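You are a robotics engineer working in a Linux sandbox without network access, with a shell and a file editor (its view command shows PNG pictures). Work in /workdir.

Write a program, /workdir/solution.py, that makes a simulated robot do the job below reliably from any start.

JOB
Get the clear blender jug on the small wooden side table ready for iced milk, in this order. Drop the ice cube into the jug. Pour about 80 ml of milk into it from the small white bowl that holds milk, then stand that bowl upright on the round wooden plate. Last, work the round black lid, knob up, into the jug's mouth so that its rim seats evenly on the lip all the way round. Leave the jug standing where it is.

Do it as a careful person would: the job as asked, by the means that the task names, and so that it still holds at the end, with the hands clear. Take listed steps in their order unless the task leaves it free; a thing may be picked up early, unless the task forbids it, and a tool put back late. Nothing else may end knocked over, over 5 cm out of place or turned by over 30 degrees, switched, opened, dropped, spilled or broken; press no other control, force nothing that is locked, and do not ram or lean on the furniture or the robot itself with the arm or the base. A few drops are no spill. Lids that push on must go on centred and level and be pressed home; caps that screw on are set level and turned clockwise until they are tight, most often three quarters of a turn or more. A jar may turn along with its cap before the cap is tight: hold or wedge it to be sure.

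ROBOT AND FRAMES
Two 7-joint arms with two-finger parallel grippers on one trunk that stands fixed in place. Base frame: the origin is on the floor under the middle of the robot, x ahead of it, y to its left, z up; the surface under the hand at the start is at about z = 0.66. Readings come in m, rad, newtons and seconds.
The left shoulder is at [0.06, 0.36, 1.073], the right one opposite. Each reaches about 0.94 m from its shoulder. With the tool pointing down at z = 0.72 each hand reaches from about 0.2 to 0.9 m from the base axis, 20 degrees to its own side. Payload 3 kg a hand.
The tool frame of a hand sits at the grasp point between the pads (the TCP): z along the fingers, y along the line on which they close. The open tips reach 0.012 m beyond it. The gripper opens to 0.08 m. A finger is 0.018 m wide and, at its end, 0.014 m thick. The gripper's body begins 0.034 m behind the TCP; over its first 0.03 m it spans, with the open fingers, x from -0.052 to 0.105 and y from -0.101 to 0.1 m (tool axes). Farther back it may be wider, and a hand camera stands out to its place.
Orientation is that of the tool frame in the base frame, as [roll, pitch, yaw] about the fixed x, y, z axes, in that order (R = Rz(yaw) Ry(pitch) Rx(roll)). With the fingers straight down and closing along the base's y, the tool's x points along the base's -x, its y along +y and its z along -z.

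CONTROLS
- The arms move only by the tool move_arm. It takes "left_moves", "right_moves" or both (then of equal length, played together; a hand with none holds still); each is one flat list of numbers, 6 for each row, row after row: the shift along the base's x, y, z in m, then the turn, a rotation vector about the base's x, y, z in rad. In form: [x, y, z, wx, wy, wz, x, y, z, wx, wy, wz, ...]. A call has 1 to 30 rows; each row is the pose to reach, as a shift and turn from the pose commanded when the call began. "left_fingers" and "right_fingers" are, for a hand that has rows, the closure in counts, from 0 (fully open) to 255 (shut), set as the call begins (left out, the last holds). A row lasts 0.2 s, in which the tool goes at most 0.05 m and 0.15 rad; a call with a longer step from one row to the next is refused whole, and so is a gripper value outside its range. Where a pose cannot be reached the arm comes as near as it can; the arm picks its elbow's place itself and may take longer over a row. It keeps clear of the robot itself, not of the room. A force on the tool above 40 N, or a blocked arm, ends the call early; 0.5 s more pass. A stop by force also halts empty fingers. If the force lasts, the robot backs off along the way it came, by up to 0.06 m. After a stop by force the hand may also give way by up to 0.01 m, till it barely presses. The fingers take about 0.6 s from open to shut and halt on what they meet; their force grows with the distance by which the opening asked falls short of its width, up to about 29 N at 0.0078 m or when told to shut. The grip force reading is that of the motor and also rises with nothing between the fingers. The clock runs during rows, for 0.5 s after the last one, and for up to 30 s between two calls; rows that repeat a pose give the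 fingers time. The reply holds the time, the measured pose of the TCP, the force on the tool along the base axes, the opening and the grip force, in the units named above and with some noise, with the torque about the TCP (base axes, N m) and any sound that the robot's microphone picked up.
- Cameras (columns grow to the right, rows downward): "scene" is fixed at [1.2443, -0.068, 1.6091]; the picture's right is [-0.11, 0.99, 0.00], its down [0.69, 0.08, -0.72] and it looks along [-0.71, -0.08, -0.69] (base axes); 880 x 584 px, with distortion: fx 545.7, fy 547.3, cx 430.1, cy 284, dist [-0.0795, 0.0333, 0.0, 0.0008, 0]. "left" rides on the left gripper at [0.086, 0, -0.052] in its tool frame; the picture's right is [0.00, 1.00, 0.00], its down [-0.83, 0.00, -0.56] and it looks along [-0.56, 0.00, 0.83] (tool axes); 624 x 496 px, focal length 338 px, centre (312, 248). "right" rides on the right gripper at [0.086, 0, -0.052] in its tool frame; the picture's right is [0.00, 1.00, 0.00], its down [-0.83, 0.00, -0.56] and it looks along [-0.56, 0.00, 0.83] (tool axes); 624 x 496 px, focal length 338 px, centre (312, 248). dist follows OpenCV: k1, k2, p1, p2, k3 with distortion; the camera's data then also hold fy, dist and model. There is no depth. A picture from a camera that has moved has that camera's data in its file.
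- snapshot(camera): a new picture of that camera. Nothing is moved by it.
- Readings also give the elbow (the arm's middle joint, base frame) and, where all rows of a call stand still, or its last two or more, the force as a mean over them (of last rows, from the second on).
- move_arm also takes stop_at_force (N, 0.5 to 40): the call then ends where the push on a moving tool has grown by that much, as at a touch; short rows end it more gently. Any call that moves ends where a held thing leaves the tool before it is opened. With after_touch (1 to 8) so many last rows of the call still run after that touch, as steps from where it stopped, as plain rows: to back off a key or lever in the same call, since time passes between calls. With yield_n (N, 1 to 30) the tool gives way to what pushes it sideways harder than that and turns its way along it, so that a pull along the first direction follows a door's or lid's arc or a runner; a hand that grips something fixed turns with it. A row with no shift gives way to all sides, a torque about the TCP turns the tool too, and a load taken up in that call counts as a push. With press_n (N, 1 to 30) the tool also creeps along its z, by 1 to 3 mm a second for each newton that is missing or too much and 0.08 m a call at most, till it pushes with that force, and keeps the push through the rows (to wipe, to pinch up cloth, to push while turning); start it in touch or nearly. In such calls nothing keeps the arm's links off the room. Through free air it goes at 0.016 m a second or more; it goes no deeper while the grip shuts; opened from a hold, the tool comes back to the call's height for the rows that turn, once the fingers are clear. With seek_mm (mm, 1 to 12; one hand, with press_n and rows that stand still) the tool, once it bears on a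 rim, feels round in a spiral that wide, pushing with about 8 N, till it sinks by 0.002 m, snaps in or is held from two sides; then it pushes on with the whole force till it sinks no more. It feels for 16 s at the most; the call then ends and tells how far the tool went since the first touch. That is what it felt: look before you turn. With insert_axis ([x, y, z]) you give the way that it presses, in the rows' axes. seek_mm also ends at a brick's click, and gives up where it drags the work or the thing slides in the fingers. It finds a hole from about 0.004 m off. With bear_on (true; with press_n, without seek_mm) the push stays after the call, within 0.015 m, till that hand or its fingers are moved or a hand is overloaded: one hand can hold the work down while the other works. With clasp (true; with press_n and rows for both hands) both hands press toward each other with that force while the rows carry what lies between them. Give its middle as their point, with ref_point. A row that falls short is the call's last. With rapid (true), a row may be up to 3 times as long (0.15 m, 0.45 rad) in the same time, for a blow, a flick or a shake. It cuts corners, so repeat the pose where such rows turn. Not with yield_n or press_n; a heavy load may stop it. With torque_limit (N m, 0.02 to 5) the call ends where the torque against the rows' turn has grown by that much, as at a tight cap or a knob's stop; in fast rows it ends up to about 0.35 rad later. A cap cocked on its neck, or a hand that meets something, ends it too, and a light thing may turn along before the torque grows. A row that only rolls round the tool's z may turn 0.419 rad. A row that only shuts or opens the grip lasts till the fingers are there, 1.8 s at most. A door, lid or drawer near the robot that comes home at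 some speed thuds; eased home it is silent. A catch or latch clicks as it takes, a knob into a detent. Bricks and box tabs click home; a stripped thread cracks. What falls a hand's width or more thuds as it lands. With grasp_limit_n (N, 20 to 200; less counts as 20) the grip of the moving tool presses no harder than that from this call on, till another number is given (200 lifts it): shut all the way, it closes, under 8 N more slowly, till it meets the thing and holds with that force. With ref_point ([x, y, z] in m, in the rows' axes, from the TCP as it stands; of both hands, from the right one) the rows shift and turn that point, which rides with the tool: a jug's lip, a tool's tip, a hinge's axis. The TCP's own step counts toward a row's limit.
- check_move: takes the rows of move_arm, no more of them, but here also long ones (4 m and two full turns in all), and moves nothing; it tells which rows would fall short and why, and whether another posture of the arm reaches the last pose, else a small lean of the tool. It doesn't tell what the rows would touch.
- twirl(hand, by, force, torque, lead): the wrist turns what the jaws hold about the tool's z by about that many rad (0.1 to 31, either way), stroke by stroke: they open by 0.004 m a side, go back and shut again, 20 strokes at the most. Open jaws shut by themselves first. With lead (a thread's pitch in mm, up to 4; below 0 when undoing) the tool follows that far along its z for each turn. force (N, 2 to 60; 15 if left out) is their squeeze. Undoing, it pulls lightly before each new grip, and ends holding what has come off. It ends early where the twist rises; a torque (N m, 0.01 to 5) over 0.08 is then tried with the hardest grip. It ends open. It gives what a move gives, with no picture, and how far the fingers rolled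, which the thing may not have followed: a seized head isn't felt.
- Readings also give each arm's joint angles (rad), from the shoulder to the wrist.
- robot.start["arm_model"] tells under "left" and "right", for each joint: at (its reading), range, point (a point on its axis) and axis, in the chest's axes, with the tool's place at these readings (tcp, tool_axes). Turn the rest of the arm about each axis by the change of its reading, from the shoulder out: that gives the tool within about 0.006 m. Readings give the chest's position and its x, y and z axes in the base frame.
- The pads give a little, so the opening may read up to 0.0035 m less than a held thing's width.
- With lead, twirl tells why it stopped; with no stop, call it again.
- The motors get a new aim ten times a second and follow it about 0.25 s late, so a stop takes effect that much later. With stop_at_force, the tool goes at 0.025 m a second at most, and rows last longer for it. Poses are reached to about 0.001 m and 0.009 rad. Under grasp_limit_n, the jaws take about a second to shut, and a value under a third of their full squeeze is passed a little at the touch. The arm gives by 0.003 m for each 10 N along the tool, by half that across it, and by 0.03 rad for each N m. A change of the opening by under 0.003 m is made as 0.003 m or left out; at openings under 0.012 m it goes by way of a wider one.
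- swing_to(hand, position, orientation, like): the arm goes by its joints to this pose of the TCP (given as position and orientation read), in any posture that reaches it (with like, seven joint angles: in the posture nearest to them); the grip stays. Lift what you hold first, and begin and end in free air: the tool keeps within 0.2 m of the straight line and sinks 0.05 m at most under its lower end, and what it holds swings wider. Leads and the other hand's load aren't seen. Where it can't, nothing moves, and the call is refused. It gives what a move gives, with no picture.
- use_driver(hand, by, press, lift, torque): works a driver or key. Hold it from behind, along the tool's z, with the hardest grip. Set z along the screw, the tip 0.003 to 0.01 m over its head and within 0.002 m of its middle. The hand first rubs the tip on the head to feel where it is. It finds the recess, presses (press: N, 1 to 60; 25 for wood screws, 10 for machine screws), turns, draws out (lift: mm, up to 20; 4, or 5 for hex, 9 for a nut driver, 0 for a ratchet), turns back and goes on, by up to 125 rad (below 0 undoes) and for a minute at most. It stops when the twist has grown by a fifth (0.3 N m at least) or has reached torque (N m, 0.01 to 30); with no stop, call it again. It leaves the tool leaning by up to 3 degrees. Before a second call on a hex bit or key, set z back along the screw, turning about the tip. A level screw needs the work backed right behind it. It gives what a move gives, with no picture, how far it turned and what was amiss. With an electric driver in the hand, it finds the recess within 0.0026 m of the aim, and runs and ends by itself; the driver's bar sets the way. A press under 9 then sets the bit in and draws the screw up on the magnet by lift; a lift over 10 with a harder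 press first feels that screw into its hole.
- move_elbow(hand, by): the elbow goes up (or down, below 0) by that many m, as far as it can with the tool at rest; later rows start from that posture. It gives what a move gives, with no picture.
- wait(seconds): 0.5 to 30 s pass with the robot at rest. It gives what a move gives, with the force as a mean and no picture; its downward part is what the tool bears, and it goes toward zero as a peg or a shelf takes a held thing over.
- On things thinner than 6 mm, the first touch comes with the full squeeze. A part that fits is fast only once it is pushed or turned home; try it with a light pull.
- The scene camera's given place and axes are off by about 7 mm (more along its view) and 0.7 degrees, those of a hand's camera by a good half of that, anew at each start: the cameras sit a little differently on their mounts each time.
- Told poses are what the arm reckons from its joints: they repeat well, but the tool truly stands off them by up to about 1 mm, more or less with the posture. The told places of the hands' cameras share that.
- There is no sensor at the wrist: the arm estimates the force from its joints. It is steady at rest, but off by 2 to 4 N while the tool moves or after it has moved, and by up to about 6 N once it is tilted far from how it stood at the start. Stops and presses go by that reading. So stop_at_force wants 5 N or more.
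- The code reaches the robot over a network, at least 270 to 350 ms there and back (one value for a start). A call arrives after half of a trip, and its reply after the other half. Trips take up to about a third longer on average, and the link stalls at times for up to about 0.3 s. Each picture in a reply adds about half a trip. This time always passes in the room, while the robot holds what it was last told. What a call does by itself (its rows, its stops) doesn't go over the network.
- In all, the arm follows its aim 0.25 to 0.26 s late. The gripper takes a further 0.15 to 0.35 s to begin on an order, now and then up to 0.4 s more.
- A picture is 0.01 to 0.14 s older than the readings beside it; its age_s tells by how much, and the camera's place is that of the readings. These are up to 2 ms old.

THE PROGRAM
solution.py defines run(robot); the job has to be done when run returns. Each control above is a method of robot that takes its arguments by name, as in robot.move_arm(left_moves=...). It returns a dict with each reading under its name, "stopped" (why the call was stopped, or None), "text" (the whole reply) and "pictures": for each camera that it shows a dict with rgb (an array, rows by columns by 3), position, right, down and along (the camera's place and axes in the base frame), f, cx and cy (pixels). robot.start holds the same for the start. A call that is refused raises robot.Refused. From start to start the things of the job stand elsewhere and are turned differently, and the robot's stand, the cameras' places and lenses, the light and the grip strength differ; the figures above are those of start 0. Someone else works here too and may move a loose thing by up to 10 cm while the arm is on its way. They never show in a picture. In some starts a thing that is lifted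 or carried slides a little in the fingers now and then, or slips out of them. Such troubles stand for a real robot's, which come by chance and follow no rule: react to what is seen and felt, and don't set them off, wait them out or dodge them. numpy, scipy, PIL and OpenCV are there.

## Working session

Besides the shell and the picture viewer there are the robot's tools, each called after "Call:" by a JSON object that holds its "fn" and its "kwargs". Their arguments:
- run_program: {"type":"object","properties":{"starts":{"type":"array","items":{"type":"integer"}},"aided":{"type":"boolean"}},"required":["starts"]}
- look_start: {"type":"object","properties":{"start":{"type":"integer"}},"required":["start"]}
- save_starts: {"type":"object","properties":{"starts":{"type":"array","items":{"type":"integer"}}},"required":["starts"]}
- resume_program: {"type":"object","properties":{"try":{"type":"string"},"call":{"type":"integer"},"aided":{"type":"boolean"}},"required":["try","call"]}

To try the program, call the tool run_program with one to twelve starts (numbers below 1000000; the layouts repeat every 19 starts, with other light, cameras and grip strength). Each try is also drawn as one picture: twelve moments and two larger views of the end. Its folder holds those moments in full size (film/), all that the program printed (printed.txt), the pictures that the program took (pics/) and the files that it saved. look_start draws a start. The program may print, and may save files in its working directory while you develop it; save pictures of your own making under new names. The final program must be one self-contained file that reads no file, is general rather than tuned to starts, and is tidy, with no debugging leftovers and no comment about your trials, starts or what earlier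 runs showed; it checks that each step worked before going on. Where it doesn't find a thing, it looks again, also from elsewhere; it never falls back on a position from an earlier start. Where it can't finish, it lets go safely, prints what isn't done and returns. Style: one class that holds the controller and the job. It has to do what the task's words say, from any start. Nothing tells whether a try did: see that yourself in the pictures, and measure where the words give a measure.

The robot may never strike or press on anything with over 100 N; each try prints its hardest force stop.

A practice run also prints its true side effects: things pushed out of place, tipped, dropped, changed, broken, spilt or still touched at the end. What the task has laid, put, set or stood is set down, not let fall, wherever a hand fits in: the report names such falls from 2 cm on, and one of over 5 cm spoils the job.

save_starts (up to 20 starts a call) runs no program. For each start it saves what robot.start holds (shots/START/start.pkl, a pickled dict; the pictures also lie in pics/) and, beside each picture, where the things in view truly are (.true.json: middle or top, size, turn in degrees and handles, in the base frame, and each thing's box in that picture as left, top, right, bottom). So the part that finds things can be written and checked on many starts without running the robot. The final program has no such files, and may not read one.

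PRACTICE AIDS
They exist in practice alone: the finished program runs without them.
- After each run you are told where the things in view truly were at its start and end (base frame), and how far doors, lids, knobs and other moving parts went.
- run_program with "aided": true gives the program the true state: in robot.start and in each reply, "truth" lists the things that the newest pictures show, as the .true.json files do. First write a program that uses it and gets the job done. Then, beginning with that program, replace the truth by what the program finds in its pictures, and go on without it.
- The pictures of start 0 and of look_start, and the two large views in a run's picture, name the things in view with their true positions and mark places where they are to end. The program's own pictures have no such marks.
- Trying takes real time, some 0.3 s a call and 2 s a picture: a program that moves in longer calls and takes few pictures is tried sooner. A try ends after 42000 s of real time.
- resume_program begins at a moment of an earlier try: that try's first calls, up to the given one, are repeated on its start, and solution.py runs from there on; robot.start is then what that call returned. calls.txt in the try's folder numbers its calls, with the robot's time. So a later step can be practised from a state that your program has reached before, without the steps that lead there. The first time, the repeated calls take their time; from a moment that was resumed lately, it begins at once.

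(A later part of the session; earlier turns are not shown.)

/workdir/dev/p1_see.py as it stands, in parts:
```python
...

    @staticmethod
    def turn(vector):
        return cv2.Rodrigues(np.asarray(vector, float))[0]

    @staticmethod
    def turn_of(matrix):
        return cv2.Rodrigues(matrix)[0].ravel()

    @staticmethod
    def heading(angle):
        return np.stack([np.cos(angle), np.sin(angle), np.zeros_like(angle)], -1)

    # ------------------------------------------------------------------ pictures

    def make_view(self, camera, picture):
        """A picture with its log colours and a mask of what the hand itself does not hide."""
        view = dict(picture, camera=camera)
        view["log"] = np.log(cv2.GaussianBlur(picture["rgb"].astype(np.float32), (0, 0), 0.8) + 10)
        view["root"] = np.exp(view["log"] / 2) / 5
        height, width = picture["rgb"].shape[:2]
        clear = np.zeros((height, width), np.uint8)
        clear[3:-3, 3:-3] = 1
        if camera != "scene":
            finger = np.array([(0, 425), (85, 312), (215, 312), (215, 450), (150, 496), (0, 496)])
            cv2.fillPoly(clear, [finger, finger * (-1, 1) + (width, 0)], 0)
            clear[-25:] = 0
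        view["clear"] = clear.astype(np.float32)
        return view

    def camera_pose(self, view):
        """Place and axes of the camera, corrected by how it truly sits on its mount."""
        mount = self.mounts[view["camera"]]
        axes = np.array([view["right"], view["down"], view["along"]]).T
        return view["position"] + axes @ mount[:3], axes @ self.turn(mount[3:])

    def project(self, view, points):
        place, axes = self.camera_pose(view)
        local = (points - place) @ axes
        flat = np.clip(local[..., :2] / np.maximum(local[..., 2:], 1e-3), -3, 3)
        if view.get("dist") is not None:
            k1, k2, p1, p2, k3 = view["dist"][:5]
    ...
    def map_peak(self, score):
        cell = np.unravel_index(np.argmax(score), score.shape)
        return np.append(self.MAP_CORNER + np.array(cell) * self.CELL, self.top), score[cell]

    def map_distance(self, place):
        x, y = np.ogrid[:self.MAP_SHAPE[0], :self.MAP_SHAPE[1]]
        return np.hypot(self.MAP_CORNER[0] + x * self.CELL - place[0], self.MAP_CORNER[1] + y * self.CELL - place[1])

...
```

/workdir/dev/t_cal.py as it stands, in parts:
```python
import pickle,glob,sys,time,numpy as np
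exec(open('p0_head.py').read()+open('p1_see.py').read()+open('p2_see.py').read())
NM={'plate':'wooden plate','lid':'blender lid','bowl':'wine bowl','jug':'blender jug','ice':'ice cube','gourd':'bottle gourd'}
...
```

View /workdir/v/a.png

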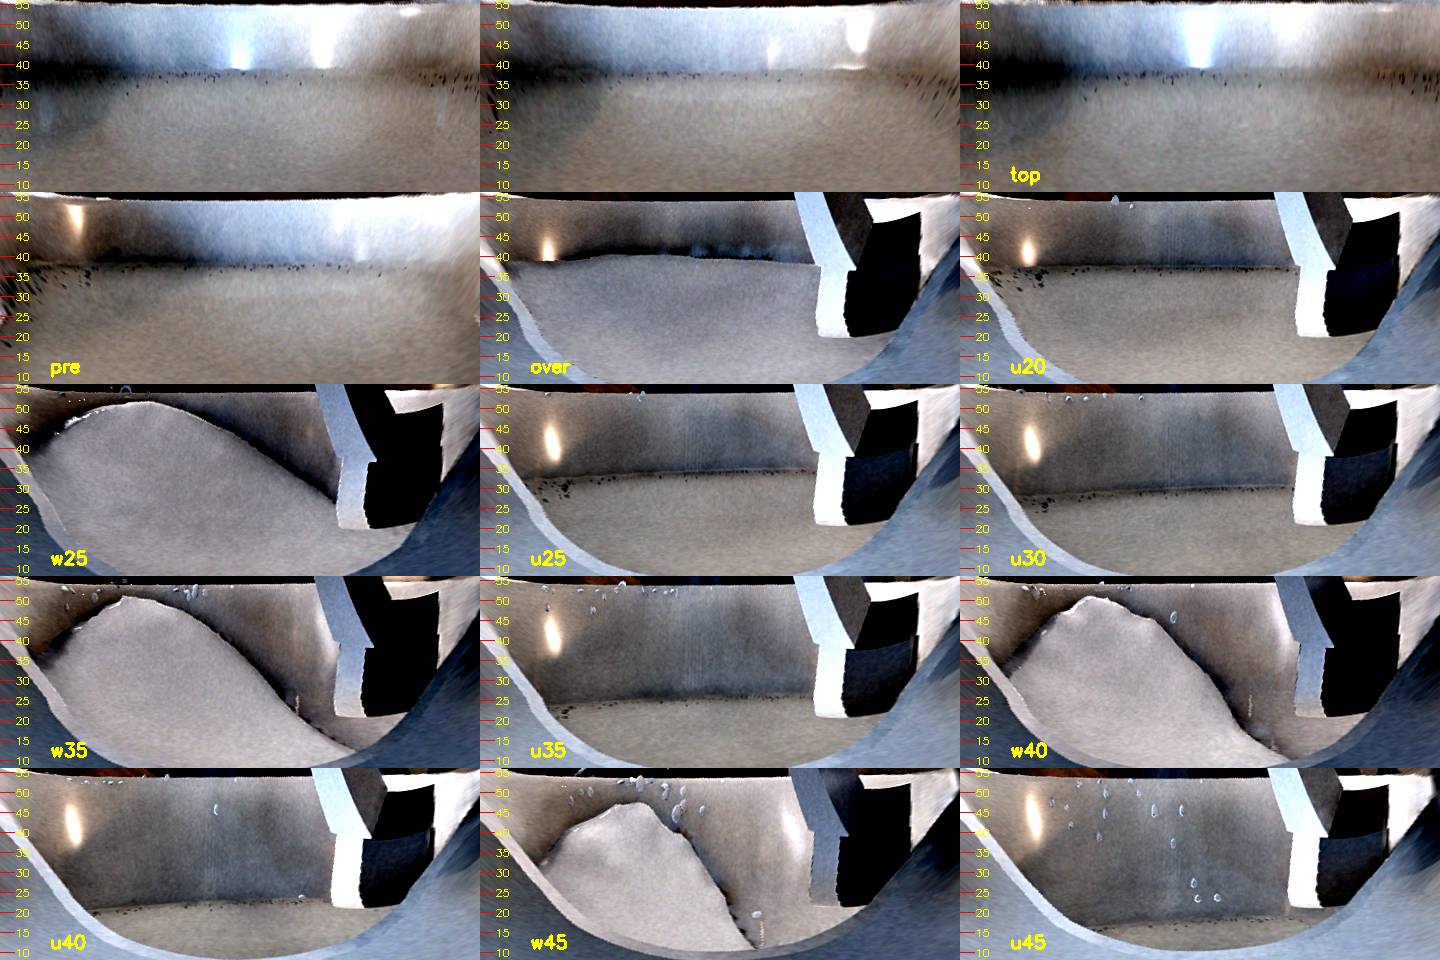

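```bash
cd /workdir/dev && df -h /workdir | tail -1 && ls ../runs/009_start0 ../runs/009_start0/pics && cat > p0_head.py <<'E'
"""Get a blender jug ready for iced milk: ice in, 80 ml of milk in, bowl onto the plate, lid on."""
import cv2
import numpy as np
from scipy import ndimage
from scipy.optimize import least_squares, minimize
from scipy.spatial.transform import Rotation


class IcedMilk:
    """Finds the things with the cameras, plans the arms' paths and does the job.

    A pose is [x, y, z, yaw, lean about x, lean about y] of a tool that points down when the angles
    are zero. A thing's foot is the middle of its underside. A step that goes wrong raises
    RuntimeError; the hands are then freed, the table is searched anew and the step is tried again.
    """

    HANDS = ("left", "right")
    SIDE = {"left": 1.0, "right": -1.0}
    OTHER = {"left": "right", "right": "left"}
    UP = np.array([0.0, 0.0, 1.0])
    DOWN = np.diag([-1.0, 1.0, -1.0])
    TABLE_Z = 0.66
    MILK_ML = 80.0

    # Round things as outlines, each a stack of (radius, height above the foot) in m.
    OUTLINES = {
        "plate": [[(0.1103, 0.0173)]],
        "lid": [[(0.0722, 0.023), (0.072, 0.017)]],
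        "bowl": [[(0.0523, 0.0527), (0.0413, 0.0243), (0.0214, 0.0)]],
        "jug": [[(0.0292, 0.0272)], [(0.068, 0.2062)]],
    }
    KNOB = (0.023, 0.036)
    HANDLE = ((0.085, 0.078), (0.105, 0.09), (0.11, 0.11), (0.11, 0.135), (0.11, 0.16), (0.1, 0.172), (0.082, 0.176))
    ICE = np.array([0.030, 0.030, 0.028])
    BOWL_INSIDE = ((0.008, 0.0255, 0.0527), (0.020, 0.0389, 0.0493))
    BOWL_RADIUS, BOWL_HEIGHT, BOWL_SLOPE = 0.0523, 0.0527, 0.34
    JUG_HEIGHT, LID_SEAT, PLATE_FLOOR = 0.2062, 0.1933, 0.006

    # What the arms keep clear of, as upright cylinders (radius, height).
    BODIES = {
        "plate": [(0.111, 0.018)],
        "lid": [(0.073, 0.026), (0.027, 0.052)],
        "bowl": [(0.053, 0.054)],
        "jug": [(0.069, 0.207)],
        "ice": [(0.022, 0.028)],
        "gourd": [(0.092, 0.125), (0.058, 0.215)],
    }
    # The opening with which each thing is approached, and the least and most that it reads when held.
    OPENINGS = {"ice": (0.056, 0.021, 0.044), "bowl": (0.025, 0.001, 0.01), "lid": (0.08, 0.042, 0.057)}

    # The map of the work area: its corner, cell size and number of cells along x and y.
    MAP_CORNER, CELL, MAP_SHAPE = np.array([0.14, -0.70]), 0.002, (480, 700)

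    # Views of the left camera, mirrored for the right: x and y looked at, distance, heading, slope.
    SURVEY = ((0.52, 0.22, 0.6, 0.0, 1.57), (0.8, 0.22, 0.58, 0.0, 1.2), (0.58, 0.1, 0.8, -1.25, 0.8),
              (0.5, 0.3, 0.45, 0.9, 1.65), (0.55, 0.05, 0.55, -1.3, 1.0))
    REST = SURVEY[2]
    CRUISE = 0.33
    YAWS = np.radians(np.arange(-270, 271, 22.5))
    LEAST_ROOM, AMPLE_ROOM = 0.008, 0.035

    def __init__(self, robot):
        self.robot, self.readings = robot, robot.start
        self.models = {hand: {key: np.array(value) for key, value in robot.start["arm_model"][hand].items()}
                       for hand in self.HANDS}
        self.mounts = {camera: np.zeros(6) for camera in self.HANDS + ("scene",)}
        self.top, self.table = self.TABLE_Z, np.ones(self.MAP_SHAPE, bool)
        self.things, self.turns = {}, {}
        self.rest_joints = {}
        self.held = self.holder = self.grip = None
        self.milk_at_first = None

E
python3 - <<'E'
import re
s=open('p1_see.py').read()
a=s.index('    # ------------------------------------------------------------------ pictures')
b=s.index('    def camera_pose')
s=s[:a]+'''    @staticmethod
    def wrap(angle, period=2 * np.pi):
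        return (angle + period / 2) % period - period / 2

    @staticmethod
    def box(low, high, spacing=1.0):
        sides = [np.linspace(a, b, int(np.ceil(abs(b - a) / spacing)) + 1) for a, b in zip(low, high)]
        return np.stack(np.meshgrid(*sides), -1).reshape(-1, 3)

    def righting(self, axis):
        """The shortest turn that makes this axis point up."""
        about = np.cross(axis, self.UP)
        sine = np.linalg.norm(about)
        return about * np.arctan2(sine, axis[2]) / max(sine, 1e-9)

    def axes(self, pose):
        return self.turn(pose[3] * self.UP) @ self.turn((pose[4], pose[5], 0)) @ self.DOWN

    def make_pose(self, place, axes, near_yaw):
        lean = self.righting(axes[2] @ self.DOWN)
        level = axes @ self.DOWN @ self.turn(-lean)
        return np.r_[place, near_yaw + self.wrap(np.arctan2(level[1, 0], level[0, 0]) - near_yaw), lean[:2]]

    @staticmethod
    def shifted(pose, shift):
        return np.r_[pose[:3] + shift, pose[3:]]

    def backed(self, pose, distance):
        return self.shifted(pose, -distance * self.axes(pose)[:, 2])

    def raised(self, pose):
        return self.shifted(pose, max(0, self.top + self.CRUISE - pose[2]) * self.UP)

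    # ------------------------------------------------------------------ pictures

    def look(self, camera):
        """A new picture with its log colours and a mask of what the fingers do not hide."""
        view = dict(self.robot.snapshot(camera=camera)["pictures"][camera], camera=camera)
        view["log"] = np.log(cv2.GaussianBlur(view["rgb"].astype(np.float32), (0, 0), 0.8) + 10)
        view["root"] = np.exp(view["log"] / 2) / 5
        clear = np.zeros(view["rgb"].shape[:2], np.uint8)
        clear[3:-3, 3:-3] = 1
        if camera in self.HANDS:
            pose, half = self.pose(camera), self.width(camera) / 2
            finger = np.vstack([self.box((-0.013, half - 0.004, 0.016), (0.013, half + 0.019, 0.016)),
                                self.box((-0.015, half - 0.004, -0.034), (0.015, half + 0.034, -0.034))])
            for side in (-1, 1):
                pixels = self.project(view, pose[:3] + (finger * (1, side, 1)) @ self.axes(pose).T)
                cv2.fillConvexPoly(clear, cv2.convexHull(pixels.astype(np.int32)), 0)
            clear[-25:] = 0
        view["clear"] = clear.astype(np.float32)
        return view

'''+s[b:]
open('p1_see.py','w').write(s)
E
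cat > p3_plan.py <<'E'
    # ------------------------------------------------------------------ planning

    def arm(self, hand, joints):
        """Place and axes of the tool, and a point and the axis of each joint, at these joint angles."""
        model = self.models[hand]
        turned, shift = np.array(self.readings["chest axes"]).T, np.array(self.readings["chest position"])
        points, pivots = [], []
        for axis, point, angle in zip(model["axis"], model["point"], joints - model["at"]):
            points.append(turned @ point + shift)
            pivots.append(turned @ axis)
            step = self.turn(axis * angle)
            turned, shift = turned @ step, shift + turned @ (point - step @ point)
        return turned @ model["tcp"] + shift, turned @ model["tool_axes"].T, np.array(points), np.array(pivots)

    def hand_shape(self, name, grip=None):
        """Points in the tool frame that fill the gripper's body, and its fingers with what they hold."""
        body = [self.box((-0.026, -0.095, -0.095), (0.026, 0.095, -0.04), 0.028),
                self.box((-0.046, -0.018, -0.095), (0.108, 0.018, -0.04), 0.028)]
        half = self.OPENINGS[name][0] / 2
        tips = [self.box((-0.004, -half - out, z), (0.004, half + out, z)) for out, z in ((0.008, 0.006), (0.018, -0.02))]
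        if grip is not None and name in self.OUTLINES:
            around = self.heading(np.arange(16) * np.pi / 8)
            tips += [grip[0] + (radius * around + height * self.UP) @ self.turn(self.righting(grip[1]))
                     for radius, height in self.OUTLINES[name][0]]
        return np.vstack(body), np.vstack(tips)

    def obstacles(self, but):
        """Rows of x, y, radius and top for all things but these, the jug's handle and the robot's stand."""
        rows = [(*foot[:2], radius, foot[2] + height) for name, foot in self.things.items() if name not in but
                for radius, height in self.BODIES[name]]
        rows += [(*(self.things["jug"] + out * self.heading(self.turns["jug"]))[:2], 0.016, self.top + 0.187)
                 for out in (0.085, 0.106)]
        return np.array(rows + [(-9.83, 0, 10, 0.745)])

    def room(self, pose, shape, obstacles, links=np.zeros((0, 3))):
        """The least distance that the hand at this pose, and these points along its arm, keep from things."""
        body, tips = (pose[:3] + points @ self.axes(pose).T for points in shape)
        points = np.vstack([links, body, tips])
        thickness = np.where(np.arange(len(points)) < len(links), 0.065, 0.006)
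        out = np.linalg.norm(points[:, None, :2] - obstacles[:, :2], axis=-1) - obstacles[:, 2]
        over = points[:, 2:] - obstacles[:, 3]
        gaps = np.hypot(np.maximum(out, 0), np.maximum(over, 0)).min(1) - thickness
        return min(self.AMPLE_ROOM, gaps.min(), body[:, 2].min() - self.top - 0.006)

    @staticmethod
    def progress(path):
        """How many rows at full pace it takes to reach each pose of a path."""
        steps = np.diff(path, axis=0)
        rows = np.maximum(np.linalg.norm(steps[:, :3], axis=1) / 0.045, np.linalg.norm(steps[:, 3:], axis=1) / 0.12)
        return np.r_[0, np.cumsum(rows + 1e-6)]

    def along(self, path, shares):
        progress = self.progress(path)
        return np.array([np.interp(shares * progress[-1], progress, column) for column in np.transpose(path)]).T

    def way(self, hand, poses):
        """The poses, led up to from where the hand is by a way above all things."""
        here = self.pose(hand)
        if np.linalg.norm(here[:2] - poses[0][:2]) < 0.035 and np.linalg.norm(here[3:] - poses[0][3:]) < 0.5:
            return list(poses)
        return [self.raised(here), self.raised(poses[0]), *poses]

    def trace(self, hand, poses, shape, obstacles):
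        """Follow the way to the poses as the arm would: the least room left by things and by joint limits."""
        joints = np.array(self.readings[hand + "_joint angles"])
        low, high = self.models[hand]["range"].T.copy()
        low[3] = 0.68
        path = [self.pose(hand), *self.way(hand, poses)]
        least = np.inf
        for pose in self.along(path, np.linspace(0, 1, int(self.progress(path)[-1]) + 3)[1:]):
            for _ in range(3):
                place, axes, points, pivots = self.arm(hand, joints)
                miss = np.r_[pose[:3] - place, self.turn_of(self.axes(pose) @ axes.T)]
                rates = np.hstack([np.cross(pivots, place - points), pivots])
                joints = joints + rates @ np.linalg.solve(rates.T @ rates + 1e-5 * np.eye(6), miss)
            forearm = np.linspace(points[3], points[5], 7)
            bulge = forearm[-3:] - 0.065 * self.SIDE[hand] * pivots[5]
            links = np.vstack([forearm, bulge, place - np.outer((0.15, 0.21), axes[:, 2])])
            slack = 0.15 * np.minimum(joints - low, high - joints).min() - np.linalg.norm(miss)
            least = min(least, slack, self.room(pose, shape, obstacles, links))
            if least < self.LEAST_ROOM:
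                break
        return least

    def choose(self, options, shape, but):
        """Of options (cost, hand, poses): hand and poses with the most room less their cost, or None."""
        obstacles = self.obstacles(but)
        bounds = [self.room(poses[-1], shape, obstacles) - cost for cost, _, poses in options]
        best, chosen = -np.inf, None
        for index in np.argsort(bounds)[::-1]:
            cost, hand, poses = options[index]
            shoulder = self.models[hand]["point"][1] + self.readings["chest position"]
            within = np.linalg.norm(self.backed(poses[-1], 0.207)[:3] - shoulder) < 0.81
            if within and bounds[index] > max(best, self.LEAST_ROOM - cost):
                room = self.trace(hand, poses, shape, obstacles)
                if room >= self.LEAST_ROOM and room - cost > best:
                    best, chosen = room - cost, (hand, poses)
        return chosen

    def option(self, hand, poses, cost=0.0):
        """Poses for a hand with their cost, which grows with the reach and the twist of the wrist."""
        out = poses[-1][:2] - self.models[hand]["point"][1][:2]
        twist = poses[-1][3] - np.arctan2(out[1], out[0]) + 0.4 * self.SIDE[hand]
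        return cost + 0.01 * np.linalg.norm(out) + 0.002 * abs(twist), hand, poses

    def grasps(self, name, hand):
        """The ways to take a thing; the last pose is the grasp."""
        foot, found = self.things[name], []
        if name == "ice":
            for yaw in self.YAWS:
                askew = abs(self.wrap(yaw, np.pi / 2))
                found += [(0.02 * askew + 0.02 * abs(lean), np.r_[foot + 0.018 * self.UP, yaw + self.turns[name], 0, lean])
                          for lean in np.linspace(-0.75, 0.75, 7) if askew < 0.5]
        elif name == "lid":
            found = [(0.1 * abs(lean), np.r_[foot + 0.0425 * self.UP, yaw, 0, lean])
                     for lean in (0, -0.25, 0.25) for yaw in self.YAWS]
        else:
            for yaw in self.YAWS[::2] + self.turns[name] if name in self.turns else self.YAWS:
                for side in (-1, 1):
                    rim = foot + 0.0495 * side * self.heading(yaw + np.pi / 2) + self.BOWL_HEIGHT * self.UP
                    found.append((0, self.backed(np.r_[rim, yaw, -side * self.BOWL_SLOPE, 0], -0.004)))
        backs = (0.12, 0.05, 0) if name == "ice" else (0.05, 0)
        return [self.option(hand, [self.backed(pose, back) for back in backs], cost) for cost, pose in found]

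    def grip_at(self, pose, foot, axis=UP):
        """Foot and axis of a thing in the frame of the tool at this pose."""
        return (foot - pose[:3]) @ self.axes(pose), axis @ self.axes(pose)

    def upright(self, grip, foot, yaw):
        """The pose in which the held thing is upright with its foot at this place."""
        pose = np.r_[foot, yaw, self.righting(grip[1] @ self.DOWN)[:2]]
        return self.shifted(pose, -self.axes(pose) @ grip[0])

    def pouring(self, grip, yaw, tilt):
        """The pose that tips the bowl away from the fingers, with its lip and underside over the jug's mouth."""
        level = self.upright(grip, np.zeros(3), yaw)
        ahead = self.heading(np.arctan2(-level[1], -level[0]))
        tip = self.turn(tilt * np.cross(self.UP, ahead))
        above = np.interp(tilt, (0, 0.35, 0.7, 1.0), (0.035, 0.015, -0.005, -0.01))
        lip = self.things["jug"] + 0.034 * ahead + (self.JUG_HEIGHT + above) * self.UP
        from_lip = level[:3] - self.BOWL_RADIUS * ahead - self.BOWL_HEIGHT * self.UP
        return self.make_pose(lip + tip @ from_lip, tip @ self.axes(level), yaw)

    def deliveries(self, name, target, hand, grip):
        """The ways for a hand to bring the thing that it holds to the jug, the plate or a free spot."""
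        if name == "ice" and target == "jug":
            mouth = self.things["jug"] + (self.JUG_HEIGHT - 0.012) * self.UP
            return [self.option(hand, [np.r_[mouth + 0.07 * abs(lean) * self.UP, yaw, 0, lean]], 0.05 * abs(lean))
                    for yaw in self.YAWS for lean in (0, -0.3, 0.3)]
        if name == "bowl" and target == "jug":
            return [self.option(hand, [self.pouring(grip, yaw, tilt) for tilt in (0, 0.45, 0.9)]) for yaw in self.YAWS]
        return [self.option(hand, [self.upright(grip, self.seat(target), yaw)]) for yaw in self.YAWS]

    def seat(self, target):
        """Where the foot of a thing rests on the jug, on the plate or at a free spot (x, y) of the table."""
        if target in self.things:
            return self.things[target] + {"jug": self.LID_SEAT, "plate": self.PLATE_FLOOR}[target] * self.UP
        return np.r_[target, self.top]

    def plan_delivery(self, name, target, hand, grip):
        return self.choose(self.deliveries(name, target, hand, grip), self.hand_shape(name, grip), (name, target))

    def plan_grasp(self, name, targets):
        """Hand and poses to take a thing, if possible with a hand that also reaches the targets."""
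        options = []
        for hand in self.HANDS:
            grasps = self.grasps(name, hand)
            grip = self.grip_at(min(grasps, key=lambda grasp: grasp[0])[2][-1], self.things[name])
            detour = sum(cost for target, cost in zip(targets, (1, 0.02))
                         if not self.plan_delivery(name, target, hand, grip))
            options += [(cost + detour, hand, poses) for cost, _, poses in grasps]
        return self.choose(options, self.hand_shape(name), (name,))

    def free_spots(self, name, hands):
        """Spots (x, y) of the table with room for this thing within reach of these hands, best first."""
        score = cv2.distanceTransform(np.pad(self.table, 1).astype(np.uint8), cv2.DIST_L2, 5)[1:-1, 1:-1] * self.CELL
        for x, y, radius, _ in self.obstacles((name,)):
            score = np.minimum(score, self.map_distance((x, y)) - radius)
        score = np.minimum(score - self.BODIES[name][0][0], 0.08)
        score[score < 0.015] = -1
        reach = np.max([self.map_distance(self.models[hand]["point"][1]) for hand in hands], 0)
        score -= 0.3 * np.maximum(reach - 0.68, 0) + 0.02 * self.map_distance(self.things[name])
        for _ in range(20):
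            spot, merit = self.map_peak(score)
            if merit < -0.5:
                return
            score[self.map_distance(spot) < 0.04] = -1
            yield tuple(spot[:2])

    def plan_spot(self, hands):
        """A free spot where the held thing can be set down and be taken again by the last of these hands."""
        name, taken_from = self.held, self.things[self.held]
        for spot in list(self.free_spots(name, hands)):
            self.things[name] = self.seat(spot)
            good = (self.plan_delivery(name, spot, self.holder, self.grip)
                    and self.choose(self.grasps(name, hands[-1]), self.hand_shape(name), (name,)))
            self.things[name] = taken_from
            if good:
                return spot
        raise RuntimeError(f"there is no free spot for the {name}")

    def viewpoint(self, target, distance, heading, slope):
        """The pose in which a hand's camera looks at the target from this distance and direction."""
        sight = np.cos(slope) * self.heading(heading) - np.sin(slope) * self.UP
        pose = np.r_[target - distance * sight, heading, 0, slope - 0.973]
        return self.shifted(pose, -self.axes(pose) @ (0.086, 0, -0.052))

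    def survey_pose(self, hand, x, y, distance, heading, slope):
        side = self.SIDE[hand]
        return self.viewpoint(np.array([x, side * y, self.TABLE_Z]), distance, side * heading, slope)

E
cat > lay.py <<'E'
import pickle,glob,numpy as np
NM={'plate':'wooden plate','lid':'blender lid','bowl':'wine bowl','jug':'blender jug','ice':'ice cube','gourd':'bottle gourd'}
def true(T,n):
    t=T[NM[n]]; c=np.array(t['centre'][:2])
    if n=='jug': a=np.radians(t['yaw']); c=c-0.025*np.array([np.cos(a),np.sin(a)])
    return c
if __name__=='__main__':
    out={}
    for s in range(19):
        L=pickle.load(open(glob.glob(f'../runs/0[01][90]_start{s}/log.pkl')[0],'rb')); T=L[-1]['truth']; out[s]=T
        print(s,[k for k in T if k not in NM.values()],T.get('bottle gourd'))
    pickle.dump(out,open('lay.pkl','wb'))
E
python3 lay.py
```

```text
/dev/vda        252G  2.0G   80G   3% /
../runs/009_start0:
calls.txt
film
film.png
log.pkl
pics
printed.txt
solution.py

../runs/009_start0/pics:
000_left.json
000_left.png
000_right.json
000_right.png
000_scene.json
000_scene.png
002_left.json
002_left.png
003_right.json
003_right.png
006_left.json
006_left.png
007_right.json
007_right.png
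010_left.json
010_left.png
011_right.json
011_right.png
014_left.json
014_left.png
015_right.json
015_right.png
016_scene.json
016_scene.png
0 [] {'name': 'bottle gourd', 'centre': [0.75, -0.064, 0.765], 'size': [0.17, 0.17, 0.21], 'yaw': 90.0, 'tilt': 0, 'foot_top_z': [0.66, 0.87]}
1 [] {'name': 'bottle gourd', 'centre': [0.7, 0.038, 0.765], 'size': [0.17, 0.17, 0.21], 'yaw': 90.0, 'tilt': 0, 'foot_top_z': [0.66, 0.87]}
2 [] {'name': 'bottle gourd', 'centre': [0.7, 0.025, 0.765], 'size': [0.17, 0.17, 0.21], 'yaw': 90.0, 'tilt': 0, 'foot_top_z': [0.66, 0.87]}
3 [] {'name': 'bottle gourd', 'centre': [0.827, 0.07, 0.765], 'size': [0.17, 0.17, 0.21], 'yaw': 90.0, 'tilt': 0, 'foot_top_z': [0.66, 0.87]}
4 [] {'name': 'bottle gourd', 'centre': [0.767, 0.07, 0.765], 'size': [0.17, 0.17, 0.21], 'yaw': 90.0, 'tilt': 0, 'foot_top_z': [0.66, 0.87]}
5 [] {'name': 'bottle gourd', 'centre': [0.75, -0.036, 0.765], 'size': [0.17, 0.17, 0.21], 'yaw': 90.0, 'tilt': 0, 'foot_top_z': [0.66, 0.87]}
6 [] {'name': 'bottle gourd', 'centre': [0.8, -0.081, 0.765], 'size': [0.17, 0.17, 0.21], 'yaw': 90.0, 'tilt': 0, 'foot_top_z': [0.66, 0.87]}
7 [] {'name': 'bottle gourd', 'centre': [0.75, -0.098, 0.765], 'size': [0.17, 0.17, 0.21], 'yaw': 90.0, 'tilt': 0, 'foot_top_z': [0.66, 0.87]}
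8 [] {'name': 'bottle gourd', 'centre': [0.7, 0.005, 0.765], 'size': [0.17, 0.17, 0.21], 'yaw': 90.0, 'tilt': 0, 'foot_top_z': [0.66, 0.87]}
9 [] {'name': 'bottle gourd', 'centre': [0.75, -0.032, 0.765], 'size': [0.17, 0.17, 0.21], 'yaw': 90.0, 'tilt': 0, 'foot_top_z': [0.66, 0.87]}
10 [] {'name': 'bottle gourd', 'centre': [0.768, 0.12, 0.765], 'size': [0.17, 0.17, 0.21], 'yaw': 90.0, 'tilt': 0, 'foot_top_z': [0.66, 0.87]}
11 [] {'name': 'bottle gourd', 'centre': [0.7, 0.171, 0.765], 'size': [0.17, 0.17, 0.21], 'yaw': 90.0, 'tilt': 0, 'foot_top_z': [0.66, 0.87]}
12 [] {'name': 'bottle gourd', 'centre': [0.358, -0.12, 0.765], 'size': [0.17, 0.17, 0.21], 'yaw': -90.0, 'tilt': 0, 'foot_top_z': [0.66, 0.87]}
13 [] {'name': 'bottle gourd', 'centre': [0.8, 0.104, 0.765], 'size': [0.17, 0.17, 0.21], 'yaw': 90.0, 'tilt': 0, 'foot_top_z': [0.66, 0.87]}
14 [] {'name': 'bottle gourd', 'centre': [0.7, 0.004, 0.765], 'size': [0.17, 0.17, 0.21], 'yaw': 90.0, 'tilt': 0, 'foot_top_z': [0.66, 0.87]}
15 [] {'name': 'bottle gourd', 'centre': [0.75, -0.049, 0.765], 'size': [0.17, 0.17, 0.21], 'yaw': 90.0, 'tilt': 0, 'foot_top_z': [0.66, 0.87]}
16 [] {'name': 'bottle gourd', 'centre': [0.8, 0.023, 0.765], 'size': [0.17, 0.17, 0.21], 'yaw': 90.0, 'tilt': 0, 'foot_top_z': [0.66, 0.87]}
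17 [] {'name': 'bottle gourd', 'centre': [0.75, -0.035, 0.765], 'size': [0.17, 0.17, 0.21], 'yaw': 90.0, 'tilt': 0, 'foot_top_z': [0.66, 0.87]}
18 [] {'name': 'bottle gourd', 'centre': [0.75, 0.01, 0.765], 'size': [0.17, 0.17, 0.21], 'yaw': 90.0, 'tilt': 0, 'foot_top_z': [0.66, 0.87]}
```

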